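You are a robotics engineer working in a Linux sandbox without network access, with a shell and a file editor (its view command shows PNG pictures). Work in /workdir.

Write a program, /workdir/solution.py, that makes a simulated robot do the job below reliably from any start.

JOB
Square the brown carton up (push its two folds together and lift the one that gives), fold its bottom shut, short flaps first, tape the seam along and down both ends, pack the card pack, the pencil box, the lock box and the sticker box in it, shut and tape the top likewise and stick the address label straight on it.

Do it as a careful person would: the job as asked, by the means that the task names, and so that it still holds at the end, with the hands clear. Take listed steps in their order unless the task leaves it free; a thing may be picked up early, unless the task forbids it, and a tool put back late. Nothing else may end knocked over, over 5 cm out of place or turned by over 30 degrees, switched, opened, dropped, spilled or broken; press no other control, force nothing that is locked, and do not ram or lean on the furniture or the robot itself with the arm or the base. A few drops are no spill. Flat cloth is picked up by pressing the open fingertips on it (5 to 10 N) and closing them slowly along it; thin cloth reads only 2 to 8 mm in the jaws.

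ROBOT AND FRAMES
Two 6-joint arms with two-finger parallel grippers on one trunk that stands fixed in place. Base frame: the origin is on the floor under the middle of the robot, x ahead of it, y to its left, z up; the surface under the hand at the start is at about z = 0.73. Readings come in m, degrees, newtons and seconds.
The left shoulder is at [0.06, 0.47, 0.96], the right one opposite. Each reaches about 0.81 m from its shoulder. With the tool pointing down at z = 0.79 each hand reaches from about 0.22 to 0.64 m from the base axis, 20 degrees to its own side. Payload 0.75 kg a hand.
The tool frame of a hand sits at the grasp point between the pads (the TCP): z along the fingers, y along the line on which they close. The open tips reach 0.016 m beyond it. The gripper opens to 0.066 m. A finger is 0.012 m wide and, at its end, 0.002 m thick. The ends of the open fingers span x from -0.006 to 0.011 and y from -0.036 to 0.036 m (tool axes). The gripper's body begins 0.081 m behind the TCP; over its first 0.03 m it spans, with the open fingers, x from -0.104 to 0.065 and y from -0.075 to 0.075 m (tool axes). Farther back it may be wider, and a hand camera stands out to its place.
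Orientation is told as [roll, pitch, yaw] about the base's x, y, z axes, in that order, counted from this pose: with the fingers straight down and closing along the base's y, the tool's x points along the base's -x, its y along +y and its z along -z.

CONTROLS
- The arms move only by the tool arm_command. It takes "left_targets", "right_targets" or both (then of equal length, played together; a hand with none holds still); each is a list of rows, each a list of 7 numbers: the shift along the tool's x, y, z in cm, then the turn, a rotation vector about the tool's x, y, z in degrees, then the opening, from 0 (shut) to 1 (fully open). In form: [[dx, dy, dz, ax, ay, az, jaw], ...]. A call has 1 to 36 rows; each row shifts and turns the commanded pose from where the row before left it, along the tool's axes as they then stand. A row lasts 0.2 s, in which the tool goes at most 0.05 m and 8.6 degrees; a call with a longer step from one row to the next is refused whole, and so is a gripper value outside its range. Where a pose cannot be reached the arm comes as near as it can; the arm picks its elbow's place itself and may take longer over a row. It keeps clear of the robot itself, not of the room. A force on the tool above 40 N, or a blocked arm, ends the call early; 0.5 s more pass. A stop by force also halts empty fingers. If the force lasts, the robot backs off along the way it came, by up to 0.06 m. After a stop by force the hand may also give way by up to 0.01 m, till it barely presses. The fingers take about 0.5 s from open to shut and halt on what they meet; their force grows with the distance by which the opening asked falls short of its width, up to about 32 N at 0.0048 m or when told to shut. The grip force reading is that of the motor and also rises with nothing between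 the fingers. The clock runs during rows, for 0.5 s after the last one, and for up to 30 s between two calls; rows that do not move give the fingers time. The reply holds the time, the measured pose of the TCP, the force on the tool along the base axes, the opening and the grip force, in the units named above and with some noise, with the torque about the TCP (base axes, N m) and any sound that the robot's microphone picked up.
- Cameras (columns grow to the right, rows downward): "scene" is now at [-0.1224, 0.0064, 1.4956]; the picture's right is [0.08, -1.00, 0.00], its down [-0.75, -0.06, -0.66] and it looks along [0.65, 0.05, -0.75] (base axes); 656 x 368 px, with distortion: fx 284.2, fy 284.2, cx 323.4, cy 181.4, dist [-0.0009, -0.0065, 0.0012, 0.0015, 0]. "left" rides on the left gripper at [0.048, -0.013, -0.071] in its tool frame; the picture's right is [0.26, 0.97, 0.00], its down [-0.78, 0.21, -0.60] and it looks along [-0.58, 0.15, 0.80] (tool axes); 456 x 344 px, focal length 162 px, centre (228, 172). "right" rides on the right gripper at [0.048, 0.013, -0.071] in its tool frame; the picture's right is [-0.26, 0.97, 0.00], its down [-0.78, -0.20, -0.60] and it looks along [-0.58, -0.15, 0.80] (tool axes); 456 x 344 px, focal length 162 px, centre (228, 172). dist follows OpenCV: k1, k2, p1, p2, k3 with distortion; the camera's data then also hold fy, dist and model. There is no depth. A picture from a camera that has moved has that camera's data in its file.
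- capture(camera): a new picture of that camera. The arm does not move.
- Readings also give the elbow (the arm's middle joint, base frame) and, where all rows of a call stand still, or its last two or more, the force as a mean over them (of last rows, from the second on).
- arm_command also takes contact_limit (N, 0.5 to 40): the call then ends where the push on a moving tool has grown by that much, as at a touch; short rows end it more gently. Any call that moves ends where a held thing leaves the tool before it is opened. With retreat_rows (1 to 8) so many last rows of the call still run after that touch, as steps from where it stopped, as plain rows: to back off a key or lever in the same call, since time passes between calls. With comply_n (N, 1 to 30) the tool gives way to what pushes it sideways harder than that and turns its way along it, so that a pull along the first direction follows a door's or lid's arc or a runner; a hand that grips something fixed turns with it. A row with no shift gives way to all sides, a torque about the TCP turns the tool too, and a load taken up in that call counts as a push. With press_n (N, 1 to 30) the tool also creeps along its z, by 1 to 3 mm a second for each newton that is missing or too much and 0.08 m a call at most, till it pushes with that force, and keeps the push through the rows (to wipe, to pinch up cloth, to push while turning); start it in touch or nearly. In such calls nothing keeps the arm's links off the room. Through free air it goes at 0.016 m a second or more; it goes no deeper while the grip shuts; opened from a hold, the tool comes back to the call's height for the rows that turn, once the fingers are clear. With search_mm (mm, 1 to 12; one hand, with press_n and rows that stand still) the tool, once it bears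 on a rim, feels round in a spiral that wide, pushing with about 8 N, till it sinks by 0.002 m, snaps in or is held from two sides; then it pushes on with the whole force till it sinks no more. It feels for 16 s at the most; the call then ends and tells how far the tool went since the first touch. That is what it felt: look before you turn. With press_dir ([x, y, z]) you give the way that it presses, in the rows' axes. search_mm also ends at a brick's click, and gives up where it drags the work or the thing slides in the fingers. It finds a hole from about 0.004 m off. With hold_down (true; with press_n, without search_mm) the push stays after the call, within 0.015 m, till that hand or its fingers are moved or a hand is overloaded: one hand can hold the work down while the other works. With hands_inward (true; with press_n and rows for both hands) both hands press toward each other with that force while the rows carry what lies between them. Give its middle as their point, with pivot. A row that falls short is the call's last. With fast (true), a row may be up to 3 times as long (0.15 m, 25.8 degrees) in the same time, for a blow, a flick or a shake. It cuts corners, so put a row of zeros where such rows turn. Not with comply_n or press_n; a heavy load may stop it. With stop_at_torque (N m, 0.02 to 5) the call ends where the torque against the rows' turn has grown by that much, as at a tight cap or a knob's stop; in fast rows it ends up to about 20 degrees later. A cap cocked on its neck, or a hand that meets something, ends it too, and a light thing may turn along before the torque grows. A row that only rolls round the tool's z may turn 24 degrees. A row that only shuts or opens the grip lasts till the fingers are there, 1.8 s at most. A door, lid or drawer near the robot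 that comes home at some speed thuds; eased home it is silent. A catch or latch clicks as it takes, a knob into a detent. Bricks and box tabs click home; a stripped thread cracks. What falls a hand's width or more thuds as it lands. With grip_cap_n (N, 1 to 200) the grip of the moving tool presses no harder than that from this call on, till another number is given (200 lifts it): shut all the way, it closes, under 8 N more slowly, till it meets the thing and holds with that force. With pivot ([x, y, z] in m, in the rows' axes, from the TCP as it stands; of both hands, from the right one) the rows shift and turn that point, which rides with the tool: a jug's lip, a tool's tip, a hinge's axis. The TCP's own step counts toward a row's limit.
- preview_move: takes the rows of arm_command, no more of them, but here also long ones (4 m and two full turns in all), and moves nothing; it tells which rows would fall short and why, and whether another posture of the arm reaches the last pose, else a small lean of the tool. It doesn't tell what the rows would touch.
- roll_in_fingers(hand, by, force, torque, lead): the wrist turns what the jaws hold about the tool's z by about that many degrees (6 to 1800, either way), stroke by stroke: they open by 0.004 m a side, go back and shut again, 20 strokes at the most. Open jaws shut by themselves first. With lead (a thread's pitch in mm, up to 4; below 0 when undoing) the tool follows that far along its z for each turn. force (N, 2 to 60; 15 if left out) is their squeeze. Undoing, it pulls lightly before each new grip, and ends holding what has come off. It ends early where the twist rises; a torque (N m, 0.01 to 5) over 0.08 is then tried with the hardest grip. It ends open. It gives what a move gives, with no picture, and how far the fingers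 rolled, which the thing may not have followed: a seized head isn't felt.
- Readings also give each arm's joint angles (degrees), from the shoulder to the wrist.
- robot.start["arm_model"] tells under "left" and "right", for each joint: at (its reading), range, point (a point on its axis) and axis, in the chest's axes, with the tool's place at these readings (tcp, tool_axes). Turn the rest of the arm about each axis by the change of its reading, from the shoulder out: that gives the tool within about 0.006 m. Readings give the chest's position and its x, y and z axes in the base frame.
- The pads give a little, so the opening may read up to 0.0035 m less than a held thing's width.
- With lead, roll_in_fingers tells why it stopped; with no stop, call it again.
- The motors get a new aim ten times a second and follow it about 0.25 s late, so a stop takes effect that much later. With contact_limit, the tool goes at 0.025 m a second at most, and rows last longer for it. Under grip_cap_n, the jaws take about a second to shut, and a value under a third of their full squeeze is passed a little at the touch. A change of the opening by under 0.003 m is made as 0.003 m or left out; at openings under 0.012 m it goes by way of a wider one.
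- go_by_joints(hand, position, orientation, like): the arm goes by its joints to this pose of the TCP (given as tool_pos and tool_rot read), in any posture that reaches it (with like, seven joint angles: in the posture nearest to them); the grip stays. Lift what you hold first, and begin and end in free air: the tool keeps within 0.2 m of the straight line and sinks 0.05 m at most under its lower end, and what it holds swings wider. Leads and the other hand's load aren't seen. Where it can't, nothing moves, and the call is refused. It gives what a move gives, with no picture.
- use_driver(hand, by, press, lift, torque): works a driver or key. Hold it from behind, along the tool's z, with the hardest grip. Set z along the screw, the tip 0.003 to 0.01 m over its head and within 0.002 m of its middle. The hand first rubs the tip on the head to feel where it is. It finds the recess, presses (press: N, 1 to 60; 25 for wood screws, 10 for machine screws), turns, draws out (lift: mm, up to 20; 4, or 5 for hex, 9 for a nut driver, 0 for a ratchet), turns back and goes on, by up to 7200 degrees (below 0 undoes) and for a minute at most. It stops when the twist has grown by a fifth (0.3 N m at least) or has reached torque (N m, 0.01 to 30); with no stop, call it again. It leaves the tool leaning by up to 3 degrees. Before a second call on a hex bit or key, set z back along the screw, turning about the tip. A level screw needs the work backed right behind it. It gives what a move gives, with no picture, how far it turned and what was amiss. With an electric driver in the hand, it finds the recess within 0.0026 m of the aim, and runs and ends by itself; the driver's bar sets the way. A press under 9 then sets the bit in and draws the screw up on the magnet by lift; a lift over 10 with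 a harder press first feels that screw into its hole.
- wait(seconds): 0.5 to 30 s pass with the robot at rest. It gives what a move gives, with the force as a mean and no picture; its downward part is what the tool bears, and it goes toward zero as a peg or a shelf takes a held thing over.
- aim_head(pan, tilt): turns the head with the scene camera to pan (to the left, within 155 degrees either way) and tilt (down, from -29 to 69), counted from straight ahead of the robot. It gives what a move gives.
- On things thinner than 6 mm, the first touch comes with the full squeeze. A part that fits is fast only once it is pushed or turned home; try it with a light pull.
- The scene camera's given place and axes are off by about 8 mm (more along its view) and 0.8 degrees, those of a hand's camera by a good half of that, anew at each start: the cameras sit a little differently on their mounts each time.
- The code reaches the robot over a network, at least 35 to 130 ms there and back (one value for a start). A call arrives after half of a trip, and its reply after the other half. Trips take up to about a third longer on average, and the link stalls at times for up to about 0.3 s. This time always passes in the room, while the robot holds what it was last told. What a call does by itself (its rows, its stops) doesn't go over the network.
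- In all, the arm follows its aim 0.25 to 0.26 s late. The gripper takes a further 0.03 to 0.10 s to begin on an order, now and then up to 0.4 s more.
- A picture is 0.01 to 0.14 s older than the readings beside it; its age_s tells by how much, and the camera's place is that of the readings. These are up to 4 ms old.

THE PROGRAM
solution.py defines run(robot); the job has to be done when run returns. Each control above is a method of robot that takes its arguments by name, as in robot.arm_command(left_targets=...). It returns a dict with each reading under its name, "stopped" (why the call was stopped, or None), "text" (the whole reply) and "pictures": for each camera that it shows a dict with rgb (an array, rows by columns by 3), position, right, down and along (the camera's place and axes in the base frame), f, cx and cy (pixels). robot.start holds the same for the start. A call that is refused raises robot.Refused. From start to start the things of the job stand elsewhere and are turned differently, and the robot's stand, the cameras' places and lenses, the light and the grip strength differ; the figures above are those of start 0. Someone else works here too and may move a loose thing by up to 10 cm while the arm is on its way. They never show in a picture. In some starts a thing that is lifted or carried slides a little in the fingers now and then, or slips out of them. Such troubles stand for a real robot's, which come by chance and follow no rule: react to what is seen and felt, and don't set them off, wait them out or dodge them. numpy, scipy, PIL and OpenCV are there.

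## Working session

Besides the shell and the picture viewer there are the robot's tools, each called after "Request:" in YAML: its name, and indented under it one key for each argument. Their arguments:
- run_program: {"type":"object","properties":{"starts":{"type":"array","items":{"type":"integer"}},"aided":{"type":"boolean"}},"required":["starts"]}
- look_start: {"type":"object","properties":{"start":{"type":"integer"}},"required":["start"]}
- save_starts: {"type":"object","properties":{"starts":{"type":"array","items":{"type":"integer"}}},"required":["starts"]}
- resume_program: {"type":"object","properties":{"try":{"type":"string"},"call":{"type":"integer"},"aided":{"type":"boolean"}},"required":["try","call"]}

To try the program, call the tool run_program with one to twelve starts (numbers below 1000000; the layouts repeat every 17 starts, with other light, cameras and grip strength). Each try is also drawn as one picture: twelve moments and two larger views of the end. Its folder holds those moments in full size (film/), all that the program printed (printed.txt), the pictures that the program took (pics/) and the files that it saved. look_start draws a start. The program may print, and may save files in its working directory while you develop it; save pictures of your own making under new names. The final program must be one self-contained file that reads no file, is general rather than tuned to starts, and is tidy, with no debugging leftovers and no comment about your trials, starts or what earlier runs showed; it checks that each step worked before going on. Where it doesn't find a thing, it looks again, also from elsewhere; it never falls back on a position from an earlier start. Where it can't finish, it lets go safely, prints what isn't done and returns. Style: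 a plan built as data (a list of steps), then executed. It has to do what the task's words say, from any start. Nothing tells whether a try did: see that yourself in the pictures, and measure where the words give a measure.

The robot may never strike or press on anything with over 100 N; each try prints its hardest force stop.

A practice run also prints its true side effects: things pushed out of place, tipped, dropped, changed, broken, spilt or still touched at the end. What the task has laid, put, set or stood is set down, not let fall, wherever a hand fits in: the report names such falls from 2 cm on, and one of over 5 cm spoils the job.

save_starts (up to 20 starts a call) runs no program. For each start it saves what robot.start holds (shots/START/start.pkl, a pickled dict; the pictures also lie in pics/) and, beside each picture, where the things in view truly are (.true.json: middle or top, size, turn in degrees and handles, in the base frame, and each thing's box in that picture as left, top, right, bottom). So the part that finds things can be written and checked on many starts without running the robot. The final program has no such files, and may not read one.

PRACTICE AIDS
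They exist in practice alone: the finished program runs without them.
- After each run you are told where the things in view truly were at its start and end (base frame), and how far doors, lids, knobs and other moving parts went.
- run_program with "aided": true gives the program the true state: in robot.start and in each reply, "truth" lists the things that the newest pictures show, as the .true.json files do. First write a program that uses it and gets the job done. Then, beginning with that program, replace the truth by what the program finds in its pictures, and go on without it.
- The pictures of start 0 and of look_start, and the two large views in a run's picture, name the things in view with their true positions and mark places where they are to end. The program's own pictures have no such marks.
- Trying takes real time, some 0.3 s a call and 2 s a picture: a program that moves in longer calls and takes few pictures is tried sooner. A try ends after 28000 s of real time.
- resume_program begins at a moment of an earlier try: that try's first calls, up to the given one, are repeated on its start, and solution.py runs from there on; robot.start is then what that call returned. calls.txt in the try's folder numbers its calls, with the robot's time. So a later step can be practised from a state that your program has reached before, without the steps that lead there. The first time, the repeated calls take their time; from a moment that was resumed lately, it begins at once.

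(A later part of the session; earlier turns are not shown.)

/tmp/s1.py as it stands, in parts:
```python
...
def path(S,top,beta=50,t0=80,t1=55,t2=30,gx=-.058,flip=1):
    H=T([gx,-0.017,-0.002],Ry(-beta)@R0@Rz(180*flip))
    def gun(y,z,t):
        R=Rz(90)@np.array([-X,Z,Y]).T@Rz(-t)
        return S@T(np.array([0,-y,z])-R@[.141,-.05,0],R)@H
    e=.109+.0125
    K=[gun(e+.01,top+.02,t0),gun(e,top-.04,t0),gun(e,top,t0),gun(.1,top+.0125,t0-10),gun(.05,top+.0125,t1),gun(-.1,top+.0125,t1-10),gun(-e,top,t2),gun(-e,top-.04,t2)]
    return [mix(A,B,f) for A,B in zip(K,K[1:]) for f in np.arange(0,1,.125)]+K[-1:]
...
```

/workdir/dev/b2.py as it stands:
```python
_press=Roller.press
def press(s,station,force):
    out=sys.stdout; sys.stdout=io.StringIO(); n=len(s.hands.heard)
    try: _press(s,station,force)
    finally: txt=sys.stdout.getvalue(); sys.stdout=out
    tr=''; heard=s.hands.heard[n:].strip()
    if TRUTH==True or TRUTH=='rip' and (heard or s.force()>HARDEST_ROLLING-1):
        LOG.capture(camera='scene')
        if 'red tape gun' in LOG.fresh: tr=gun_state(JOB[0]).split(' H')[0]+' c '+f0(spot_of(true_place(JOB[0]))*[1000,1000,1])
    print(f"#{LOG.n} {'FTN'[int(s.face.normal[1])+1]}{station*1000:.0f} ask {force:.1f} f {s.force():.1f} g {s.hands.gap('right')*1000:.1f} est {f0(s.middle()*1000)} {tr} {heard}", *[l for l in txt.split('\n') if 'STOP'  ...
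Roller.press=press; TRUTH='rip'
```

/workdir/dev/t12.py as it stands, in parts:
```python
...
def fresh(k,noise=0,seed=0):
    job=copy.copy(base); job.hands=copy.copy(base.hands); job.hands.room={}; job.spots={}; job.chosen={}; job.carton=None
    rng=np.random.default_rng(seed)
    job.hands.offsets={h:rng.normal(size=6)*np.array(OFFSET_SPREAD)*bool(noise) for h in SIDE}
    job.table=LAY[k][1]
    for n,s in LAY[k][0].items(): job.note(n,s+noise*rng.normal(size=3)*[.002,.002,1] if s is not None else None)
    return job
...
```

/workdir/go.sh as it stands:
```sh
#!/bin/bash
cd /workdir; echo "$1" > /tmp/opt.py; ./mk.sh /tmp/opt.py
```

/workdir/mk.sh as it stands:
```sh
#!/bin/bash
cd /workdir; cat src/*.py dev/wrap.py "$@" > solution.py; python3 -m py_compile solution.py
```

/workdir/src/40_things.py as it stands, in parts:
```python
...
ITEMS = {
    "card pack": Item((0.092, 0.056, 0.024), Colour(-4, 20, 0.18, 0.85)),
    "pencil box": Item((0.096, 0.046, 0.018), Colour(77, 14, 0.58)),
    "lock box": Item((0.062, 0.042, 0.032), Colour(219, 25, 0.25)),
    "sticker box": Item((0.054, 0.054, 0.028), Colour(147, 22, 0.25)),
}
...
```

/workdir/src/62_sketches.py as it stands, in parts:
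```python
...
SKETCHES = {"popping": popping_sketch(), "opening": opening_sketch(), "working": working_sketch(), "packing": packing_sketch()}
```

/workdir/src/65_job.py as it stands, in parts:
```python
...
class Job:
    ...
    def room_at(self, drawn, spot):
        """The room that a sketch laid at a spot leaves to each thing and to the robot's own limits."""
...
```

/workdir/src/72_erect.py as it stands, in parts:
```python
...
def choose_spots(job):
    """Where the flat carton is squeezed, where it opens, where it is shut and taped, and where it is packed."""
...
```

```bash
cd /workdir && cat src/74_fold.py; python3 dev/t12.py 0 0 1 2 3 4 5 6 7 8 9 10 11 12 13 14 15 16 2>&1 | cut -c1-220 | tail -20
```

```text
# ---------------------------------------------------------------- folding the flaps

SLACK, HOLD_DOWN, TRAPPING, ANCHORED = 0.014, 14.0, 34.0, -15.0
BRACING = {"left": (0.5, HOLD_DOWN), "right": (1.0, 8.0)}  # the share of the other hand's push that a hand meets, and how it presses down


def pinch_flaps(job, *flaps):
    """Takes these flaps between the fingertips: long ones firmly, short ones lightly."""
    hands, carton = job.hands, job.carton
    holds = {FLAP_HANDS[flap]: flap_pinch(place_of(carton), flap, carton.flaps[flap], carton.skew, firm=1 - flap % 2)[0] for flap in flaps}
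    wide = 1 if flaps[0] % 2 else 0.7
    back = 0.066 if flaps == (2,) else 0.035
    hands.travel({hand: hands.hovering(hand, backed(hold, back), 0.02) for hand, hold in holds.items()}, {hand: wide for hand in holds})
    if len(flaps) == 2:
        job.confirm_carton()
    hands.move(holds, step=0.012)
    hands.grip({hand: 0 for hand in holds}, 8 if flaps[0] % 2 else 200)
    if any(hands.gap(hand) < 0.001 for hand in holds):
        hands.grip({hand: wide for hand in holds})
        hands.move({hand: backed(hold, back + 0.015) for hand, hold in holds.items()})
        raise Trouble("a flap is not between the fingers")


def flap_push(flap, angle, way, firm):
    """A loose flap is pushed shut; a firmly pinched one is pressed down, which keeps the carton from sliding."""
    if flap == 0:
        return 8.5 * unit(way * (1 - firm) - 0.5 * Z) * np.interp(angle, (42, 50), (0, 1))
    return (7.5, 4.5)[flap % 2] * way * np.clip(0.3 + angle / 20, 0.3, 1) * (1 - firm) - 8 * (firm == 1) * Z


def swing_flaps(job, goals, firm=(0, 0), braced=None):
    """Turns flaps inward to these angles. Firm tells how the pinch begins and ends; braced is where the other hand holds the carton."""
    hands, place, paths, jaws, ends = job.hands, place_of(job.carton), {}, {}, {}
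    count = 2 + int(max(*(abs(goal - job.carton.flaps[flap]) / 4 for flap, goal in goals.items()), 14 * (firm[0] - firm[1])))
    for flap, goal in goals.items():
        hand = FLAP_HANDS[flap]
        for share in shares(count):
            angle, held = np.interp(share, (0, 1), (job.carton.flaps[flap], goal)), np.interp(share, (0, 1), firm)
            pose, way, jaw = ends[hand] = flap_pinch(place, flap, angle, slack=SLACK * (held < 1), firm=held)
            push = flap_push(flap, angle, way, held)
            paths.setdefault(hand, []).append(pressing(hand, pose, push))
            jaws.setdefault(hand, []).append(jaw * (held < 1))
            if braced is not None:
                against, down = BRACING[OTHER[hand]]
                paths.setdefault(OTHER[hand], []).append(pressing(OTHER[hand], braced, -against * push * [1, 1, 0] - down * Z))
    free = hands.play(paths, jaws, grip_cap_n=200)
    job.note_carton(flaps=tuple(goals.get(flap, angle) for flap, angle in enumerate(job.carton.flaps)))
    if not free or any((pose - hands.at(hand))[:3, 3] @ way > 0.022 for hand, (pose, way, _) in ends.items()):
        raise Trouble("a flap has jammed")


def hold_down(job, x, y):
    """Lays the left hand's finger on this place of the shut flaps, and presses there."""
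    hands, place = job.hands, place_of(job.carton)
    hands.move({"left": [raised(hands.at("left"), 0.024), holding(place, x, y, 0.02), holding(place, x, y)]}, {"left": AJAR}, step=0.012)
    hands.move({"left": pressing("left", holding(place, x, y), -HOLD_DOWN * Z)}, step=0.01)


def turn_by_short_flaps(job, goal):
    """Squares the carton and takes it to a spot, with a hand on each short flap."""
    start = job.carton
    pinch_flaps(job, 1, 3)
    upright = np.array(start.flaps) * [1, 0, 1, 0]
    states = [start._replace(skew=start.skew * (1 - share), flaps=start.flaps + (upright - start.flaps) * share) for share in shares(4)]
    states += [states[-1]._replace(spot=start.spot + (goal - start.spot) * share) for share in shares(10)]
    job.hands.move({FLAP_HANDS[flap]: [flap_pinch(place_of(state), flap, state.flaps[flap], state.skew)[0] for state in states] for flap in (1, 3)},
                   step=0.01, turn=4)
    job.note_carton(states[-1])


def straddle_short_flaps(job):
    """Sets a finger outside each short flap, however far these have sprung up."""
    hands, (left, _, right, _) = job.hands, job.carton.flaps
    holds = {FLAP_HANDS[flap]: flap_pinch(place_of(job.carton), flap, 15)[0] for flap in (1, 3)}
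    hands.travel({hand: hands.hovering(hand, backed(hold, 0.035), 0.02) for hand, hold in holds.items()}, {hand: 1 for hand in holds})
    hands.move(holds, step=0.012)
    job.note_carton(flaps=(left, 15, right, 15))


def fold_short_flaps(job):
    goal = job.chosen["working"]
    if job.creased and job.carton.flaps[0] > TRAPPING:
        return
    if job.creased:
        straddle_short_flaps(job)
    else:
        job.maybe = [job.carton._replace(spot=goal, skew=0.0)]
        turn_by_short_flaps(job, goal)
    job.creased = True
    job.maybe = [job.carton._replace(flaps=flaps) for flaps in ((0, 60, -5, 60), (20, 80, -5, 80), (46, 85, -5, 85), (46, 85, 46, 85))]
    for angle in (30, 102):
        swing_flaps(job, {1: angle, 3: angle})


def trap_short_flaps(job):
    """The right hand keeps both short flaps down until the left long flap is over them, and then holds the carton by the other."""
    hands, place = job.hands, place_of(job.carton)
    near, way, _ = flap_pinch(place, 1, 104, slack=-0.022)
    leaving = [raised(flap_pinch(place, 3, angle, slack=SLACK)[0], up) for angle, up in ((70, 0.015), (40, 0.05))]
    hands.move({"left": pressing("left", near, 4 * way), "right": [*leaving, toggle(place, 0.045, -0.02, 0.1)]}, {"left": 0}, step=0.02)
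    hands.grip({"right": 1})
    hands.move({"right": [pressing("right", toggle(place, 0.045, y, z), -force * Z) for y, z, force in
                          ((-0.02, 0.05, 0), (-0.018, -0.008, 4), (0, -0.014, 6))]}, step=0.008)
    hands.move({"left": raised(backed(near, 0.07), 0.045)}, step=0.02)
    pinch_flaps(job, 0)
    swing_flaps(job, {0: 42}, (1, 1))
    hands.grip({"right": 0.3})
    hands.move({"right": [toggle(place, *way) for way in TOGGLE_OUT]}, step=0.012, turn=5)
    pinch_flaps(job, 2)
    swing_flaps(job, {2: ANCHORED}, (1, 1))
    for angle, firm in ((50, (1, 1)), (62, (1, 0)), (88, (0, 0))):
        swing_flaps(job, {0: angle}, firm, flap_pinch(place, 2, ANCHORED, firm=1)[0])


def touch_long_flaps(job):
    """Sets a fingertip on each of the long flaps that have sprung up."""
    holds = {FLAP_HANDS[flap]: flap_pinch(place_of(job.carton), flap, job.carton.flaps[flap], slack=SLACK) for flap in (0, 2)}
    job.hands.travel({hand: raised(pose, 0.05) for hand, (pose, _, _) in holds.items()}, {hand: jaw for hand, (_, _, jaw) in holds.items()})
    job.hands.move({hand: pose for hand, (pose, _, _) in holds.items()}, step=0.01)
    swing_flaps(job, {0: 88})


def fold_long_flaps(job):
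    """Ends with the left hand holding both long flaps down."""
    hands, place, sprung = job.hands, place_of(job.carton), job.carton.flaps[0] > TRAPPING
    (touch_long_flaps if sprung else trap_short_flaps)(job)
    brace = holding(place, 0.025, 0.086, lean=40)
    hands.move({"left": pressing("left", brace, -HOLD_DOWN * Z)}, {"left": AJAR}, step=0.006)
    if not sprung:
        swing_flaps(job, {2: -5}, (1, 0), brace)
    for angle in (max(30, job.carton.flaps[2]), 88):
        swing_flaps(job, {2: angle}, braced=brace)
    hands.move({"right": pressing("right", straddling(place), -11 * Z)}, {"right": 0.62}, step=0.008, turn=4)
    job.see_carton(flaps=1)
    hold_down(job, -0.018, 0.04)
    hands.move({"right": [straddling(place), raised(straddling(place), 0.06)]}, step=0.015)
    hands.rest("right")
    views = [hands.view(name) for name in ("scene", "right")]
    (shut, carton), (sprung, _) = (carton_fit(views, job.carton._replace(flaps=(88, 90, angle, 90)), flaps=(3, 1, 4, 1)) for angle in (88, 53))
    if shut < max(0.4, sprung - 0.03):
        raise Trouble("the long flaps are not shut")
    job.note_carton(carton, flaps=SHUT)
    job.held_shut = True


0 [  0.35  -0.04 -31.  ] ['sticl'] LEFT [] 9
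1 [  0.35  -0.04 -31.  ] ['lockl', 'cardl', 'sticl'] LEFT [] 12
2 [  0.35  -0.04 -31.  ] ['sticl', 'pencl'] LEFT [] 10
3 [  0.35  -0.04 -31.  ] ['lockl', 'sticl', 'pencl', 'DRAGcardl[0.04 0.   0.  ]', 'cardl'] LEFT [] 14
4 [  0.35  -0.04 -31.  ] ['pencl'] LEFT [] 8
5 [  0.35  -0.04 -31.  ] ['cardl', 'pencl'] LEFT [] 8
6 [  0.35  -0.04 -31.  ] ['pencr', 'sticl'] LEFT [] 11
7 [  0.35  -0.04 -31.  ] ['lockl', 'cardl', 'pencr'] LEFT [] 11
8 [  0.41   0.   -24.  ] ['pencl', 'lockl'] LEFT [] 9
9 [  0.35  -0.04 -31.  ] ['pencl', 'cardl'] LEFT [] 11
10 [  0.35  -0.04 -31.  ] ['cardl', 'DRAGsticr[-0.03 -0.02  0.  ]', 'sticr', 'sticl'] LEFT [] 16
11 [  0.35  -0.04 -31.  ] ['sticl'] LEFT [] 9
12 [  0.35  -0.04 -31.  ] ['cardl', 'sticl'] LEFT [] 11
13 [  0.35  -0.04 -31.  ] ['pencl', 'cardl'] LEFT [] 9
14 [  0.41   0.   -24.  ] ['cardl', 'pencl'] LEFT [] 8
15 [  0.35  -0.04 -31.  ] ['pencl', 'lockr', 'lockl', 'cardl'] LEFT [] 14
16 [  0.35  -0.04 -31.  ] ['cardl'] LEFT [] 8
```

```bash
cd /workdir && cat dev/t12.py | head -30; cat > dev/t27.py <<'EOF'
import sys,re,time; sys.path.insert(0,'/workdir/dev')
from t12 import *
for k in range(17):
    job=fresh(k,0,0); choose_spots(job); r=job.room_at(SKETCHES['popping'],job.chosen['popping'])
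    print(k,job.spots['flat'],job.chosen['popping'],{n:round(float(v),3) for n,v in r.items() if v<.015 and n not in ITEMS})
EOF
python3 dev/t27.py; ./go.sh "$(cat dev/b2.py)
TRUTH=False"
```

```text
import sys; sys.path.insert(0,'/workdir/dev')
from src import *
import copy
LAY=pickle.load(open('/workdir/dev/layouts.pkl','rb')); base=job_at('111_start36',25)
def fresh(k,noise=0,seed=0):
    job=copy.copy(base); job.hands=copy.copy(base.hands); job.hands.room={}; job.spots={}; job.chosen={}; job.carton=None
    rng=np.random.default_rng(seed)
    job.hands.offsets={h:rng.normal(size=6)*np.array(OFFSET_SPREAD)*bool(noise) for h in SIDE}
    job.table=LAY[k][1]
    for n,s in LAY[k][0].items(): job.note(n,s+noise*rng.normal(size=3)*[.002,.002,1] if s is not None else None)
    return job
if __name__=='__main__':
  for k in map(int,sys.argv[2:]):
    job=fresh(k,float(sys.argv[1]),k); t=time.time(); choose_spots(job); out=[]
    for _ in range(8):
        awkward = sorted(((in_the_way(job, name), job.spots[name][1], name) for name in ITEMS), reverse=True)
        name = next((name for need, _, name in awkward if need and parkable(job, name)), None)
        if name is None: break
        if not best_grips(job, name, job.spots[name]):
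            hand,pose,by=dragging_plan(job,name); job.note(name,job.spots[name]+by); out.append('DRAG'+name[:4]+hand[0]+str(by.round(2)))
        if in_the_way(job,name):
            try: hand,grip,spot=parking_plan(job,name); job.note(name,spot); out.append(name[:4]+hand[0])
            except Trouble as e: out.append(str(e))
    print(k,job.chosen['packing'],out,'LEFT',[(n,in_the_way(job,n)) for n in ITEMS if in_the_way(job,n)],round(time.time()-t),flush=True)
0 [  0.436  -0.028 -44.   ] [ 0.331 -0.043  0.   ] {}
1 [ 0.489 -0.182 14.   ] [ 0.444 -0.122 14.   ] {}
2 [ 0.332 -0.217  6.   ] [ 0.302 -0.097  6.   ] {}
3 [  0.359  -0.141 -17.   ] [  0.374  -0.141 -17.   ] {}
4 [ 0.387 -0.125  0.   ] [ 0.327 -0.11   0.   ] {}
5 [ 0.437 -0.175  0.   ] [ 0.377 -0.16   0.   ] {}
6 [  0.513  -0.19  -13.   ] [  0.423  -0.1   -13.   ] {}
7 [ 0.437 -0.225  0.   ] [ 0.347 -0.18   0.   ] {}
8 [ 0.487 -0.125  0.   ] [ 0.427 -0.11   0.   ] {}
9 [  0.41   -0.137 -21.   ] [  0.395  -0.122 -21.   ] {'feeder': 0.014, 'reach': 0.013}
10 [ 0.316 -0.118 20.   ] [ 0.331 -0.043 20.   ] {}
11 [ 0.326 -0.065  2.   ] [0.326 0.01  2.   ] {}
12 [ 0.387 -0.075  0.   ] [ 0.297 -0.09   0.   ] {}
13 [ 0.345 -0.176 13.   ] [ 0.345 -0.101 13.   ] {}
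14 [ 0.487 -0.075  0.   ] [ 0.397 -0.09   0.   ] {}
15 [ 0.444 -0.26  -9.   ] [ 0.369 -0.155 -9.   ] {}
16 [  0.415  -0.104 -12.   ] [  0.4    -0.104 -12.   ] {}
```

Request:
run_program:
  starts: [52,53,54,55,57,58,59,60,61,62,63,65]
  aided: true

```text
start 52: the program ran to its end; ended at 45 s after 25 calls; force stops 0; side effects: none; picture: runs/120_start52/film.png
truly, at the start (base frame, m): brown carton middle [0.489, -0.182, 0.732], turned -76.0 degrees; card pack middle [0.416, 0.091, 0.742], turned 20.0 degrees; brown carton inside top [0.45, -0.191, 0.808], turned -76.0 degrees; pencil box middle [0.361, 0.19, 0.739], turned -179.0 degrees; lock box middle [0.307, 0.102, 0.746], turned -22.0 degrees; sticker box middle [0.537, 0.092, 0.744], turned 92.0 degrees; address label middle [0.607, 0.06, 0.806], turned -75.0 degrees; brown carton left bottom flap middle [0.404, -0.172, 0.738], turned to 0.0 degrees (shut 90.0, open 0.0); brown carton front bottom flap middle [0.407, -0.202, 0.732], turned to 0.0 degrees (shut 90.0, open 0.0); brown carton left wall middle [0.482, -0.153, 0.738], turned to 2.0 degrees (shut 90.0, open 0.0); brown carton back bottom flap middle [0.442, -0.348, 0.741], turned to 0.0 degrees (shut 90.0, open 0.0); brown carton left top flap middle [0.559, -0.134, 0.738], turned to 0.0 degrees (shut 90.0, open 0.0); label feeder middle [0.658, 0.073, 0.767], turned -75.0 degrees; brown carton front top flap middle [0.57, -0.163, 0.732], turned to 0.0 degrees (shut 90.0, open 0.0); brown carton back wall middle [0.524, -0.328, 0.741], turned to 178.0 degrees (shut 90.0, open 0.0)
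truly, at the end (base frame, m): brown carton middle [0.489, -0.182, 0.732], turned -76.0 degrees; card pack middle [0.416, 0.091, 0.742], turned 20.0 degrees; brown carton inside top [0.45, -0.191, 0.808], turned -76.0 degrees; pencil box middle [0.361, 0.19, 0.739], turned -179.0 degrees; lock box middle [0.307, 0.102, 0.746], turned -22.0 degrees; sticker box middle [0.537, 0.092, 0.744], turned 92.0 degrees; address label middle [0.607, 0.06, 0.806], turned -75.0 degrees; brown carton back bottom flap middle [0.442, -0.348, 0.741], turned to 0.0 degrees (shut 90.0, open 0.0); brown carton back wall middle [0.524, -0.328, 0.741], turned to 178.0 degrees (shut 90.0, open 0.0); brown carton front bottom flap middle [0.407, -0.202, 0.732], turned to 0.0 degrees (shut 90.0, open 0.0); brown carton left bottom flap middle [0.404, -0.172, 0.738], turned to 0.0 degrees (shut 90.0, open 0.0); brown carton left wall middle [0.482, -0.153, 0.738], turned to 2.0 degrees (shut 90.0, open 0.0); brown carton back top flap middle [0.605, -0.308, 0.741], turned to 0.0 degrees (shut 90.0, open 0.0); brown carton front top flap middle [0.57, -0.163, 0.732], turned to 0.0 degrees (shut 90.0, open 0.0); brown carton left top flap middle [0.559, -0.134, 0.738], turned to 0.0 degrees (shut 90.0, open 0.0); carton leaflet middle [0.809, -0.33, 0.863], turned -96.0 degrees
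truly, parts that move: brown carton left bottom flap turns from 90 (shut) to 0 (open) degrees: 0 at the start, 0 to 0 on the way, 0 at the end; brown carton front bottom flap turns from 90 (shut) to 0 (open) degrees: 0 at the start, 0 to 0 on the way, 0 at the end; brown carton left wall turns from 90 (shut) to 0 (open) degrees: 2 at the start, 2 to 2 on the way, 2 at the end; brown carton back bottom flap turns from 90 (shut) to 0 (open) degrees: 0 at the start, 0 to 0 on the way, 0 at the end; brown carton left top flap turns from 90 (shut) to 0 (open) degrees: 0 at the start, 0 to 0 on the way, 0 at the end; brown carton front top flap turns from 90 (shut) to 0 (open) degrees: 0 at the start, 0 to 0 on the way, 0 at the end; brown carton back wall turns from 90 (shut) to 0 (open) degrees: 178 at the start, 178 to 178 on the way, 178 at the end; brown carton back top flap turns from 90 (shut) to 0 (open) degrees: 0 at the start, 0 to 0 on the way, 0 at the end

start 53: the program ran to its end; ended at 44 s after 25 calls; force stops 0; side effects: none; picture: runs/120_start53/film.png
truly, at the start (base frame, m): brown carton middle [0.331, -0.217, 0.732], turned -84.0 degrees; card pack middle [0.332, 0.184, 0.742], turned 138.0 degrees; brown carton inside top [0.292, -0.221, 0.808], turned -84.0 degrees; pencil box middle [0.416, 0.005, 0.739], turned -109.0 degrees; lock box middle [0.463, 0.171, 0.746], turned -12.0 degrees; sticker box middle [0.318, 0.035, 0.744], turned 61.0 degrees; address label middle [0.545, 0.053, 0.806], turned -96.0 degrees; brown carton left wall middle [0.328, -0.187, 0.738], turned to 2.0 degrees (shut 90.0, open 0.0); brown carton left top flap middle [0.407, -0.179, 0.738], turned to 0.0 degrees (shut 90.0, open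 0.0); brown carton front top flap middle [0.414, -0.208, 0.732], turned to 0.0 degrees (shut 90.0, open 0.0); brown carton left bottom flap middle [0.248, -0.195, 0.738], turned to 0.0 degrees (shut 90.0, open 0.0); brown carton front bottom flap middle [0.248, -0.226, 0.732], turned to 0.0 degrees (shut 90.0, open 0.0); brown carton back wall middle [0.347, -0.366, 0.741], turned to 178.0 degrees (shut 90.0, open 0.0); brown carton back top flap middle [0.43, -0.357, 0.741], turned to 0.0 degrees (shut 90.0, open 0.0); brown carton back bottom flap middle [0.263, -0.375, 0.741], turned to 0.0 degrees (shut 90.0, open 0.0); label feeder middle [0.598, 0.048, 0.767], turned -96.0 degrees
truly, at the end (base frame, m): brown carton middle [0.331, -0.217, 0.732], turned -84.0 degrees; card pack middle [0.332, 0.184, 0.742], turned 138.0 degrees; brown carton inside top [0.292, -0.221, 0.808], turned -84.0 degrees; pencil box middle [0.416, 0.005, 0.739], turned -109.0 degrees; lock box middle [0.463, 0.171, 0.746], turned -12.0 degrees; sticker box middle [0.318, 0.035, 0.744], turned 61.0 degrees; address label middle [0.545, 0.053, 0.806], turned -96.0 degrees; brown carton back top flap middle [0.43, -0.357, 0.741], turned to 0.0 degrees (shut 90.0, open 0.0); brown carton front top flap middle [0.414, -0.208, 0.732], turned to 0.0 degrees (shut 90.0, open 0.0); brown carton left top flap middle [0.407, -0.179, 0.738], turned to 0.0 degrees (shut 90.0, open 0.0); brown carton back wall middle [0.347, -0.366, 0.741], turned to 178.0 degrees (shut 90.0, open 0.0); brown carton left wall middle [0.328, -0.187, 0.738], turned to 2.0 degrees (shut 90.0, open 0.0); brown carton back bottom flap middle [0.263, -0.375, 0.741], turned to 0.0 degrees (shut 90.0, open 0.0); brown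 carton front bottom flap middle [0.248, -0.226, 0.732], turned to 0.0 degrees (shut 90.0, open 0.0); brown carton left bottom flap middle [0.248, -0.195, 0.738], turned to 0.0 degrees (shut 90.0, open 0.0); carton leaflet middle [0.73, -0.377, 0.863], turned -95.0 degrees
truly, parts that move: brown carton left wall turns from 90 (shut) to 0 (open) degrees: 2 at the start, 2 to 2 on the way, 2 at the end; brown carton left top flap turns from 90 (shut) to 0 (open) degrees: 0 at the start, 0 to 0 on the way, 0 at the end; brown carton front top flap turns from 90 (shut) to 0 (open) degrees: 0 at the start, 0 to 0 on the way, 0 at the end; brown carton left bottom flap turns from 90 (shut) to 0 (open) degrees: 0 at the start, 0 to 0 on the way, 0 at the end; brown carton front bottom flap turns from 90 (shut) to 0 (open) degrees: 0 at the start, 0 to 0 on the way, 0 at the end; brown carton back wall turns from 90 (shut) to 0 (open) degrees: 178 at the start, 178 to 178 on the way, 178 at the end; brown carton back top flap turns from 90 (shut) to 0 (open) degrees: 0 at the start, 0 to 0 on the way, 0 at the end; brown carton back bottom flap turns from 90 (shut) to 0 (open) degrees: 0 at the start, 0 to 0 on the way, 0 at the end

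start 54: the program ran to its end; ended at 46 s after 25 calls; force stops 0; side effects: none; picture: runs/120_start54/film.png
truly, at the start (base frame, m): brown carton middle [0.359, -0.141, 0.732], turned -107.0 degrees; card pack middle [0.226, 0.067, 0.742], turned 90.0 degrees; brown carton inside top [0.321, -0.129, 0.808], turned -107.0 degrees; pencil box middle [0.23, 0.187, 0.739], turned -130.0 degrees; lock box middle [0.367, 0.175, 0.746], turned -114.0 degrees; sticker box middle [0.324, 0.07, 0.744], turned -90.0 degrees; address label middle [0.509, 0.091, 0.806], turned -72.0 degrees; brown carton back wall middle [0.314, -0.284, 0.741], turned to 178.0 degrees (shut 90.0, open 0.0); brown carton left bottom flap middle [0.292, -0.088, 0.738], turned to 0.0 degrees (shut 90.0, open 0.0); brown carton left wall middle [0.368, -0.112, 0.738], turned to 2.0 degrees (shut 90.0, open 0.0); brown carton back top flap middle [0.394, -0.309, 0.741], turned to 0.0 degrees (shut 90.0, open 0.0); label feeder middle [0.56, 0.107, 0.767], turned -72.0 degrees; brown carton front top flap middle [0.439, -0.166, 0.732], turned to 0.0 degrees (shut 90.0, open 0.0); brown carton left top flap middle [0.445, -0.136, 0.738], turned to 0.0 degrees (shut 90.0, open 0.0); brown carton back bottom flap middle [0.234, -0.259, 0.741], turned to 0.0 degrees (shut 90.0, open 0.0); brown carton front bottom flap middle [0.279, -0.116, 0.732], turned to 0.0 degrees (shut 90.0, open 0.0)
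truly, at the end (base frame, m): card pack middle [0.226, 0.067, 0.742], turned 90.0 degrees; brown carton inside top [0.321, -0.129, 0.808], turned -107.0 degrees; pencil box middle [0.23, 0.187, 0.739], turned -130.0 degrees; lock box middle [0.367, 0.175, 0.746], turned -114.0 degrees; sticker box middle [0.324, 0.07, 0.744], turned -90.0 degrees; address label middle [0.509, 0.091, 0.806], turned -72.0 degrees; brown carton back top flap middle [0.394, -0.309, 0.741], turned to 0.0 degrees (shut 90.0, open 0.0); brown carton front top flap middle [0.439, -0.166, 0.732], turned to 0.0 degrees (shut 90.0, open 0.0); brown carton left top flap middle [0.445, -0.136, 0.738], turned to 0.0 degrees (shut 90.0, open 0.0); brown carton back wall middle [0.314, -0.284, 0.741], turned to 178.0 degrees (shut 90.0, open 0.0); carton leaflet middle [0.695, -0.272, 0.863], turned -94.0 degrees; brown carton left wall middle [0.368, -0.112, 0.738], turned to 2.0 degrees (shut 90.0, open 0.0); brown carton back bottom flap middle [0.234, -0.259, 0.741], turned to 0.0 degrees (shut 90.0, open 0.0); brown carton left bottom flap middle [0.292, -0.088, 0.738], turned to 0.0 degrees (shut 90.0, open 0.0); brown carton front bottom flap middle [0.279, -0.116, 0.732], turned to 0.0 degrees (shut 90.0, open 0.0); label feeder middle [0.56, 0.107, 0.767], turned -72.0 degrees
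truly, parts that move: brown carton back wall turns from 90 (shut) to 0 (open) degrees: 178 at the start, 178 to 178 on the way, 178 at the end; brown carton left bottom flap turns from 90 (shut) to 0 (open) degrees: 0 at the start, 0 to 0 on the way, 0 at the end; brown carton left wall turns from 90 (shut) to 0 (open) degrees: 2 at the start, 2 to 2 on the way, 2 at the end; brown carton back top flap turns from 90 (shut) to 0 (open) degrees: 0 at the start, 0 to 0 on the way, 0 at the end; brown carton front top flap turns from 90 (shut) to 0 (open) degrees: 0 at the start, 0 to 0 on the way, 0 at the end; brown carton left top flap turns from 90 (shut) to 0 (open) degrees: 0 at the start, 0 to 0 on the way, 0 at the end; brown carton back bottom flap turns from 90 (shut) to 0 (open) degrees: 0 at the start, 0 to 0 on the way, 0 at the end; brown carton front bottom flap turns from 90 (shut) to 0 (open) degrees: 0 at the start, 0 to 0 on the way, 0 at the end

start 55: the program ran to its end; ended at 45 s after 25 calls; force stops 0; side effects: none; picture: runs/120_start55/film.png
truly, at the start (base frame, m): brown carton middle [0.387, -0.125, 0.732], turned -90.0 degrees; card pack middle [0.268, 0.144, 0.742], turned -98.0 degrees; brown carton inside top [0.347, -0.125, 0.808], turned -90.0 degrees; pencil box middle [0.395, 0.068, 0.739], turned -7.0 degrees; lock box middle [0.321, 0.248, 0.746], turned 62.0 degrees; sticker box middle [0.466, 0.265, 0.744], turned -93.0 degrees; address label middle [0.53, 0.11, 0.806], turned -90.0 degrees; brown carton left bottom flap middle [0.307, -0.095, 0.738], turned to 0.0 degrees (shut 90.0, open 0.0); brown carton front bottom flap middle [0.303, -0.125, 0.732], turned to 0.0 degrees (shut 90.0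, open 0.0); brown carton left wall middle [0.387, -0.095, 0.738], turned to 2.0 degrees (shut 90.0, open 0.0); brown carton back bottom flap middle [0.303, -0.275, 0.741], turned to 0.0 degrees (shut 90.0, open 0.0); brown carton back wall middle [0.387, -0.275, 0.741], turned to 178.0 degrees (shut 90.0, open 0.0); brown carton left top flap middle [0.467, -0.095, 0.738], turned to 0.0 degrees (shut 90.0, open 0.0); brown carton front top flap middle [0.471, -0.125, 0.732], turned to 0.0 degrees (shut 90.0, open 0.0); brown carton back top flap middle [0.471, -0.275, 0.741], turned to 0.0 degrees (shut 90.0, open 0.0); label feeder middle [0.583, 0.11, 0.767], turned -90.0 degrees
truly, at the end (base frame, m): card pack middle [0.268, 0.144, 0.742], turned -98.0 degrees; brown carton inside top [0.347, -0.125, 0.808], turned -90.0 degrees; pencil box middle [0.395, 0.068, 0.739], turned -7.0 degrees; lock box middle [0.321, 0.248, 0.746], turned 62.0 degrees; sticker box middle [0.466, 0.265, 0.744], turned -93.0 degrees; address label middle [0.53, 0.11, 0.806], turned -90.0 degrees; brown carton back top flap middle [0.471, -0.275, 0.741], turned to 0.0 degrees (shut 90.0, open 0.0); brown carton back wall middle [0.387, -0.275, 0.741], turned to 178.0 degrees (shut 90.0, open 0.0); brown carton front top flap middle [0.471, -0.125, 0.732], turned to 0.0 degrees (shut 90.0, open 0.0); brown carton back bottom flap middle [0.303, -0.275, 0.741], turned to 0.0 degrees (shut 90.0, open 0.0); brown carton left top flap middle [0.467, -0.095, 0.738], turned to 0.0 degrees (shut 90.0, open 0.0); brown carton left wall middle [0.387, -0.095, 0.738], turned to 2.0 degrees (shut 90.0, open 0.0); brown carton front bottom flap middle [0.303, -0.125, 0.732], turned to 0.0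 degrees (shut 90.0, open 0.0); red tape gun middle [0.406, -0.526, 0.759], turned 10.0 degrees; brown carton left bottom flap middle [0.307, -0.095, 0.738], turned to 0.0 degrees (shut 90.0, open 0.0); carton leaflet middle [0.756, -0.24, 0.863], turned -90.0 degrees
truly, parts that move: brown carton left bottom flap turns from 90 (shut) to 0 (open) degrees: 0 at the start, 0 to 0 on the way, 0 at the end; brown carton front bottom flap turns from 90 (shut) to 0 (open) degrees: 0 at the start, 0 to 0 on the way, 0 at the end; brown carton left wall turns from 90 (shut) to 0 (open) degrees: 2 at the start, 2 to 2 on the way, 2 at the end; brown carton back bottom flap turns from 90 (shut) to 0 (open) degrees: 0 at the start, 0 to 0 on the way, 0 at the end; brown carton back wall turns from 90 (shut) to 0 (open) degrees: 178 at the start, 178 to 178 on the way, 178 at the end; brown carton left top flap turns from 90 (shut) to 0 (open) degrees: 0 at the start, 0 to 0 on the way, 0 at the end; brown carton front top flap turns from 90 (shut) to 0 (open) degrees: 0 at the start, 0 to 0 on the way, 0 at the end; brown carton back top flap turns from 90 (shut) to 0 (open) degrees: 0 at the start, 0 to 0 on the way, 0 at the end

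start 57: the program ran to its end; ended at 44 s after 25 calls; force stops 0; side effects: none; picture: runs/120_start57/film.png
truly, at the start (base frame, m): card pack middle [0.413, 0.239, 0.742], turned 15.0 degrees; brown carton inside top [0.474, -0.18, 0.808], turned -103.0 degrees; pencil box middle [0.509, 0.035, 0.739], turned -113.0 degrees; lock box middle [0.508, 0.134, 0.746], turned 0.0 degrees; sticker box middle [0.314, 0.01, 0.744], turned -122.0 degrees; address label middle [0.601, 0.111, 0.806], turned -60.0 degrees; brown carton back bottom flap middle [0.397, -0.316, 0.741], turned to 0.0 degrees (shut 90.0, open 0.0); brown carton front bottom flap middle [0.431, -0.17, 0.732], turned to 0.0 degrees (shut 90.0, open 0.0); brown carton left bottom flap middle [0.442, -0.142, 0.738], turned to 0.0 degrees (shut 90.0, open 0.0); brown carton back wall middle [0.478, -0.335, 0.741], turned to 178.0 degrees (shut 90.0, open 0.0); brown carton left wall middle [0.52, -0.16, 0.738], turned to 2.0 degrees (shut 90.0, open 0.0); label feeder middle [0.647, 0.138, 0.767], turned -60.0 degrees; brown carton back top flap middle [0.56, -0.355, 0.741], turned to 0.0 degrees (shut 90.0, open 0.0); brown carton left top flap middle [0.597, -0.179, 0.738], turned to 0.0 degrees (shut 90.0, open 0.0); brown carton front top flap middle [0.594, -0.209, 0.732], turned to 0.0 degrees (shut 90.0, open 0.0)
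truly, at the end (base frame, m): card pack middle [0.413, 0.239, 0.742], turned 15.0 degrees; brown carton inside top [0.474, -0.18, 0.808], turned -103.0 degrees; pencil box middle [0.509, 0.035, 0.739], turned -113.0 degrees; lock box middle [0.508, 0.134, 0.746], turned 0.0 degrees; sticker box middle [0.314, 0.01, 0.744], turned -122.0 degrees; address label middle [0.601, 0.111, 0.806], turned -60.0 degrees; brown carton back wall middle [0.478, -0.335, 0.741], turned to 178.0 degrees (shut 90.0, open 0.0); brown carton back bottom flap middle [0.397, -0.316, 0.741], turned to 0.0 degrees (shut 90.0, open 0.0); brown carton front bottom flap middle [0.431, -0.17, 0.732], turned to 0.0 degrees (shut 90.0, open 0.0); brown carton back top flap middle [0.56, -0.355, 0.741], turned to 0.0 degrees (shut 90.0, open 0.0); brown carton left wall middle [0.52, -0.16, 0.738], turned to 2.0 degrees (shut 90.0, open 0.0); brown carton left bottom flap middle [0.442, -0.142, 0.738], turned to 0.0 degrees (shut 90.0, open 0.0); brown carton front top flap middle [0.594, -0.209, 0.732], turned to 0.0 degrees (shut 90.0, open 0.0); brown carton left top flap middle [0.597, -0.179, 0.738], turned to 0.0 degrees (shut 90.0, open 0.0); carton leaflet middle [0.744, -0.262, 0.863], turned -97.0 degrees; red tape gun middle [0.48, -0.61, 0.759], turned 11.0 degrees
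truly, parts that move: brown carton back bottom flap turns from 90 (shut) to 0 (open) degrees: 0 at the start, 0 to 0 on the way, 0 at the end; brown carton front bottom flap turns from 90 (shut) to 0 (open) degrees: 0 at the start, 0 to 0 on the way, 0 at the end; brown carton left bottom flap turns from 90 (shut) to 0 (open) degrees: 0 at the start, 0 to 0 on the way, 0 at the end; brown carton back wall turns from 90 (shut) to 0 (open) degrees: 178 at the start, 178 to 178 on the way, 178 at the end; brown carton left wall turns from 90 (shut) to 0 (open) degrees: 2 at the start, 2 to 2 on the way, 2 at the end; brown carton back top flap turns from 90 (shut) to 0 (open) degrees: 0 at the start, 0 to 0 on the way, 0 at the end; brown carton left top flap turns from 90 (shut) to 0 (open) degrees: 0 at the start, 0 to 0 on the way, 0 at the end; brown carton front top flap turns from 90 (shut) to 0 (open) degrees: 0 at the start, 0 to 0 on the way, 0 at the end

start 58: the program ran to its end; ended at 44 s after 25 calls; force stops 0; side effects: none; picture: runs/120_start58/film.png
truly, at the start (base frame, m): brown carton middle [0.437, -0.225, 0.732], turned -90.0 degrees; card pack middle [0.388, -0.025, 0.742], turned -67.0 degrees; brown carton inside top [0.397, -0.225, 0.808], turned -90.0 degrees; pencil box middle [0.51, -0.033, 0.739], turned 86.0 degrees; lock box middle [0.345, 0.16, 0.746], turned -77.0 degrees; sticker box middle [0.44, 0.176, 0.744], turned -127.0 degrees; address label middle [0.58, 0.01, 0.806], turned -90.0 degrees; label feeder middle [0.633, 0.01, 0.767], turned -90.0 degrees; brown carton left bottom flap middle [0.357, -0.195, 0.738], turned to 0.0 degrees (shut 90.0, open 0.0); brown carton front bottom flap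 middle [0.353, -0.225, 0.732], turned to 0.0 degrees (shut 90.0, open 0.0); brown carton left wall middle [0.437, -0.195, 0.738], turned to 2.0 degrees (shut 90.0, open 0.0); brown carton back bottom flap middle [0.353, -0.375, 0.741], turned to 0.0 degrees (shut 90.0, open 0.0); brown carton back wall middle [0.437, -0.375, 0.741], turned to 178.0 degrees (shut 90.0, open 0.0); brown carton left top flap middle [0.517, -0.195, 0.738], turned to 0.0 degrees (shut 90.0, open 0.0); brown carton front top flap middle [0.521, -0.225, 0.732], turned to 0.0 degrees (shut 90.0, open 0.0); brown carton back top flap middle [0.521, -0.375, 0.741], turned to 0.0 degrees (shut 90.0, open 0.0)
truly, at the end (base frame, m): brown carton middle [0.437, -0.225, 0.732], turned -90.0 degrees; card pack middle [0.388, -0.025, 0.742], turned -67.0 degrees; brown carton inside top [0.397, -0.225, 0.808], turned -90.0 degrees; pencil box middle [0.51, -0.033, 0.739], turned 86.0 degrees; lock box middle [0.345, 0.16, 0.746], turned -77.0 degrees; sticker box middle [0.44, 0.176, 0.744], turned -127.0 degrees; address label middle [0.58, 0.01, 0.806], turned -90.0 degrees; brown carton left wall middle [0.437, -0.195, 0.738], turned to 2.0 degrees (shut 90.0, open 0.0); brown carton front top flap middle [0.521, -0.225, 0.732], turned to 0.0 degrees (shut 90.0, open 0.0); brown carton left top flap middle [0.517, -0.195, 0.738], turned to 0.0 degrees (shut 90.0, open 0.0); brown carton back wall middle [0.437, -0.375, 0.741], turned to 178.0 degrees (shut 90.0, open 0.0); brown carton back top flap middle [0.521, -0.375, 0.741], turned to 0.0 degrees (shut 90.0, open 0.0); brown carton front bottom flap middle [0.353, -0.225, 0.732], turned to 0.0 degrees (shut 90.0, open 0.0); brown carton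 left bottom flap middle [0.357, -0.195, 0.738], turned to 0.0 degrees (shut 90.0, open 0.0); brown carton back bottom flap middle [0.353, -0.375, 0.741], turned to 0.0 degrees (shut 90.0, open 0.0); carton leaflet middle [0.806, -0.34, 0.863], turned -90.0 degrees
truly, parts that move: brown carton left bottom flap turns from 90 (shut) to 0 (open) degrees: 0 at the start, 0 to 0 on the way, 0 at the end; brown carton front bottom flap turns from 90 (shut) to 0 (open) degrees: 0 at the start, 0 to 0 on the way, 0 at the end; brown carton left wall turns from 90 (shut) to 0 (open) degrees: 2 at the start, 2 to 2 on the way, 2 at the end; brown carton back bottom flap turns from 90 (shut) to 0 (open) degrees: 0 at the start, 0 to 0 on the way, 0 at the end; brown carton back wall turns from 90 (shut) to 0 (open) degrees: 178 at the start, 178 to 178 on the way, 178 at the end; brown carton left top flap turns from 90 (shut) to 0 (open) degrees: 0 at the start, 0 to 0 on the way, 0 at the end; brown carton front top flap turns from 90 (shut) to 0 (open) degrees: 0 at the start, 0 to 0 on the way, 0 at the end; brown carton back top flap turns from 90 (shut) to 0 (open) degrees: 0 at the start, 0 to 0 on the way, 0 at the end

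start 59: the program ran to its end; ended at 44 s after 25 calls; force stops 0; side effects: none; picture: runs/120_start59/film.png
truly, at the start (base frame, m): card pack middle [0.426, 0.295, 0.742], turned -21.0 degrees; brown carton inside top [0.447, -0.125, 0.808], turned -90.0 degrees; pencil box middle [0.541, 0.098, 0.739], turned 105.0 degrees; lock box middle [0.379, 0.031, 0.746], turned -77.0 degrees; sticker box middle [0.402, 0.201, 0.744], turned -108.0 degrees; address label middle [0.63, 0.11, 0.806], turned -90.0 degrees; brown carton left bottom flap middle [0.407, -0.095, 0.738], turned to 0.0 degrees (shut 90.0, open 0.0); brown carton front bottom flap middle [0.403, -0.125, 0.732], turned to 0.0 degrees (shut 90.0, open 0.0); brown carton back bottom flap middle [0.403, -0.275, 0.741], turned to 0.0 degrees (shut 90.0, open 0.0); brown carton left wall middle [0.487, -0.095, 0.738], turned to 2.0 degrees (shut 90.0, open 0.0); brown carton back wall middle [0.487, -0.275, 0.741], turned to 178.0 degrees (shut 90.0, open 0.0); brown carton left top flap middle [0.567, -0.095, 0.738], turned to 0.0 degrees (shut 90.0, open 0.0); brown carton front top flap middle [0.571, -0.125, 0.732], turned to 0.0 degrees (shut 90.0, open 0.0); brown carton back top flap middle [0.571, -0.275, 0.741], turned to 0.0 degrees (shut 90.0, open 0.0); label feeder middle [0.683, 0.11, 0.767], turned -90.0 degrees
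truly, at the end (base frame, m): card pack middle [0.426, 0.295, 0.742], turned -21.0 degrees; brown carton inside top [0.447, -0.125, 0.808], turned -90.0 degrees; pencil box middle [0.541, 0.098, 0.739], turned 105.0 degrees; lock box middle [0.379, 0.031, 0.746], turned -77.0 degrees; sticker box middle [0.402, 0.201, 0.744], turned -108.0 degrees; address label middle [0.63, 0.11, 0.806], turned -90.0 degrees; brown carton back wall middle [0.487, -0.275, 0.741], turned to 178.0 degrees (shut 90.0, open 0.0); brown carton back bottom flap middle [0.403, -0.275, 0.741], turned to 0.0 degrees (shut 90.0, open 0.0); brown carton back top flap middle [0.571, -0.275, 0.741], turned to 0.0 degrees (shut 90.0, open 0.0); brown carton front bottom flap middle [0.403, -0.125, 0.732], turned to 0.0 degrees (shut 90.0, open 0.0); brown carton left wall middle [0.487, -0.095, 0.738], turned to 2.0 degrees (shut 90.0, open 0.0); brown carton left bottom flap middle [0.407, -0.095, 0.738], turned to 0.0 degrees (shut 90.0, open 0.0); brown carton front top flap middle [0.571, -0.125, 0.732], turned to 0.0 degrees (shut 90.0, open 0.0); brown carton left top flap middle [0.567, -0.095, 0.738], turned to 0.0 degrees (shut 90.0, open 0.0); red tape gun middle [0.506, -0.526, 0.759], turned 10.0 degrees; carton leaflet middle [0.856, -0.24, 0.863], turned -90.0 degrees
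truly, parts that move: brown carton left bottom flap turns from 90 (shut) to 0 (open) degrees: 0 at the start, 0 to 0 on the way, 0 at the end; brown carton front bottom flap turns from 90 (shut) to 0 (open) degrees: 0 at the start, 0 to 0 on the way, 0 at the end; brown carton back bottom flap turns from 90 (shut) to 0 (open) degrees: 0 at the start, 0 to 0 on the way, 0 at the end; brown carton left wall turns from 90 (shut) to 0 (open) degrees: 2 at the start, 2 to 2 on the way, 2 at the end; brown carton back wall turns from 90 (shut) to 0 (open) degrees: 178 at the start, 178 to 178 on the way, 178 at the end; brown carton left top flap turns from 90 (shut) to 0 (open) degrees: 0 at the start, 0 to 0 on the way, 0 at the end; brown carton front top flap turns from 90 (shut) to 0 (open) degrees: 0 at the start, 0 to 0 on the way, 0 at the end; brown carton back top flap turns from 90 (shut) to 0 (open) degrees: 0 at the start, 0 to 0 on the way, 0 at the end

start 60: the program ran to its end; ended at 44 s after 25 calls; force stops 0; side effects: none; picture: runs/120_start60/film.png
truly, at the start (base frame, m): card pack middle [0.446, 0.098, 0.742], turned 72.0 degrees; brown carton inside top [0.373, -0.123, 0.808], turned -111.0 degrees; pencil box middle [0.336, 0.124, 0.739], turned 105.0 degrees; lock box middle [0.489, 0.228, 0.746], turned 178.0 degrees; sticker box middle [0.289, 0.298, 0.744], turned -57.0 degrees; address label middle [0.526, 0.091, 0.806], turned -101.0 degrees; brown carton left bottom flap middle [0.346, -0.08, 0.738], turned to 0.0 degrees (shut 90.0, open 0.0); brown carton front bottom flap middle [0.332, -0.107, 0.732], turned to 0.0 degrees (shut 90.0, open 0.0); brown carton left wall middle [0.421, -0.109, 0.738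], turned to 2.0 degrees (shut 90.0, open 0.0); brown carton back bottom flap middle [0.279, -0.247, 0.741], turned to 0.0 degrees (shut 90.0, open 0.0); brown carton left top flap middle [0.496, -0.137, 0.738], turned to 0.0 degrees (shut 90.0, open 0.0); brown carton back wall middle [0.357, -0.277, 0.741], turned to 178.0 degrees (shut 90.0, open 0.0); brown carton front top flap middle [0.489, -0.167, 0.732], turned to 0.0 degrees (shut 90.0, open 0.0); brown carton back top flap middle [0.436, -0.307, 0.741], turned to 0.0 degrees (shut 90.0, open 0.0); label feeder middle [0.578, 0.081, 0.767], turned -101.0 degrees
truly, at the end (base frame, m): card pack middle [0.446, 0.098, 0.742], turned 72.0 degrees; brown carton inside top [0.373, -0.123, 0.808], turned -111.0 degrees; pencil box middle [0.336, 0.124, 0.739], turned 105.0 degrees; lock box middle [0.489, 0.228, 0.746], turned 178.0 degrees; sticker box middle [0.289, 0.298, 0.744], turned -57.0 degrees; address label middle [0.526, 0.091, 0.806], turned -101.0 degrees; brown carton back top flap middle [0.436, -0.307, 0.741], turned to 0.0 degrees (shut 90.0, open 0.0); brown carton back wall middle [0.357, -0.277, 0.741], turned to 178.0 degrees (shut 90.0, open 0.0); brown carton front top flap middle [0.489, -0.167, 0.732], turned to 0.0 degrees (shut 90.0, open 0.0); brown carton left top flap middle [0.496, -0.137, 0.738], turned to 0.0 degrees (shut 90.0, open 0.0); brown carton left wall middle [0.421, -0.109, 0.738], turned to 2.0 degrees (shut 90.0, open 0.0); brown carton back bottom flap middle [0.279, -0.247, 0.741], turned to 0.0 degrees (shut 90.0, open 0.0); brown carton front bottom flap middle [0.332, -0.107, 0.732], turned to 0.0 degrees (shut 90.0, open 0.0); carton leaflet middle [0.726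, -0.279, 0.863], turned -91.0 degrees; brown carton left bottom flap middle [0.346, -0.08, 0.738], turned to 0.0 degrees (shut 90.0, open 0.0); red tape gun middle [0.406, -0.575, 0.759], turned 22.0 degrees
truly, parts that move: brown carton left bottom flap turns from 90 (shut) to 0 (open) degrees: 0 at the start, 0 to 0 on the way, 0 at the end; brown carton front bottom flap turns from 90 (shut) to 0 (open) degrees: 0 at the start, 0 to 0 on the way, 0 at the end; brown carton left wall turns from 90 (shut) to 0 (open) degrees: 2 at the start, 2 to 2 on the way, 2 at the end; brown carton back bottom flap turns from 90 (shut) to 0 (open) degrees: 0 at the start, 0 to 0 on the way, 0 at the end; brown carton left top flap turns from 90 (shut) to 0 (open) degrees: 0 at the start, 0 to 0 on the way, 0 at the end; brown carton back wall turns from 90 (shut) to 0 (open) degrees: 178 at the start, 178 to 178 on the way, 178 at the end; brown carton front top flap turns from 90 (shut) to 0 (open) degrees: 0 at the start, 0 to 0 on the way, 0 at the end; brown carton back top flap turns from 90 (shut) to 0 (open) degrees: 0 at the start, 0 to 0 on the way, 0 at the end

start 61: the program ran to its end; ended at 43 s after 25 calls; force stops 0; side effects: none; picture: runs/120_start61/film.png
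truly, at the start (base frame, m): card pack middle [0.396, 0.122, 0.742], turned 142.0 degrees; brown carton inside top [0.278, -0.132, 0.808], turned -70.0 degrees; pencil box middle [0.384, 0.336, 0.739], turned -3.0 degrees; lock box middle [0.345, 0.268, 0.746], turned 172.0 degrees; sticker box middle [0.587, 0.023, 0.744], turned 108.0 degrees; address label middle [0.533, 0.146, 0.806], turned -81.0 degrees; brown carton left wall middle [0.304, -0.09, 0.738], turned to 2.0 degrees (shut 90.0, open 0.0); brown carton left top flap middle [0.379, -0.062, 0.738], turned to 0.0 degrees (shut 90.0, open 0.0); brown carton left bottom flap middle [0.229, -0.118, 0.738], turned to 0.0 degrees (shut 90.0, open 0.0); brown carton front top flap middle [0.394, -0.089, 0.732], turned to 0.0 degrees (shut 90.0, open 0.0); brown carton front bottom flap middle [0.236, -0.147, 0.732], turned to 0.0 degrees (shut 90.0, open 0.0); brown carton back wall middle [0.367, -0.259, 0.741], turned to 178.0 degrees (shut 90.0, open 0.0); brown carton back top flap middle [0.445, -0.23, 0.741], turned to 0.0 degrees (shut 90.0, open 0.0); brown carton back bottom flap middle [0.288, -0.288, 0.741], turned to 0.0 degrees (shut 90.0, open 0.0); label feeder middle [0.585, 0.154, 0.767], turned -81.0 degrees
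truly, at the end (base frame, m): brown carton middle [0.315, -0.118, 0.732], turned -70.0 degrees; card pack middle [0.396, 0.122, 0.742], turned 142.0 degrees; brown carton inside top [0.278, -0.132, 0.808], turned -70.0 degrees; pencil box middle [0.384, 0.336, 0.739], turned -3.0 degrees; lock box middle [0.345, 0.268, 0.746], turned 172.0 degrees; sticker box middle [0.587, 0.023, 0.744], turned 108.0 degrees; brown carton back top flap middle [0.445, -0.23, 0.741], turned to 0.0 degrees (shut 90.0, open 0.0); brown carton back wall middle [0.367, -0.259, 0.741], turned to 178.0 degrees (shut 90.0, open 0.0); brown carton back bottom flap middle [0.288, -0.288, 0.741], turned to 0.0 degrees (shut 90.0, open 0.0); brown carton front top flap middle [0.394, -0.089, 0.732], turned to 0.0 degrees (shut 90.0, open 0.0); red tape gun middle [0.425, -0.508, 0.759], turned 1.0 degrees; brown carton left top flap middle [0.379, -0.062, 0.738], turned to 0.0 degrees (shut 90.0, open 0.0); carton leaflet middle [0.748, -0.261, 0.863], turned -95.0 degrees; brown carton left wall middle [0.304, -0.09, 0.738], turned to 2.0 degrees (shut 90.0, open 0.0); brown carton front bottom flap middle [0.236, -0.147, 0.732], turned to 0.0 degrees (shut 90.0, open 0.0); brown carton left bottom flap middle [0.229, -0.118, 0.738], turned to 0.0 degrees (shut 90.0, open 0.0)
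truly, parts that move: brown carton left wall turns from 90 (shut) to 0 (open) degrees: 2 at the start, 2 to 2 on the way, 2 at the end; brown carton left top flap turns from 90 (shut) to 0 (open) degrees: 0 at the start, 0 to 0 on the way, 0 at the end; brown carton left bottom flap turns from 90 (shut) to 0 (open) degrees: 0 at the start, 0 to 0 on the way, 0 at the end; brown carton front top flap turns from 90 (shut) to 0 (open) degrees: 0 at the start, 0 to 0 on the way, 0 at the end; brown carton front bottom flap turns from 90 (shut) to 0 (open) degrees: 0 at the start, 0 to 0 on the way, 0 at the end; brown carton back wall turns from 90 (shut) to 0 (open) degrees: 178 at the start, 178 to 178 on the way, 178 at the end; brown carton back top flap turns from 90 (shut) to 0 (open) degrees: 0 at the start, 0 to 0 on the way, 0 at the end; brown carton back bottom flap turns from 90 (shut) to 0 (open) degrees: 0 at the start, 0 to 0 on the way, 0 at the end

start 62: the program ran to its end; ended at 44 s after 25 calls; force stops 0; side effects: none; picture: runs/120_start62/film.png
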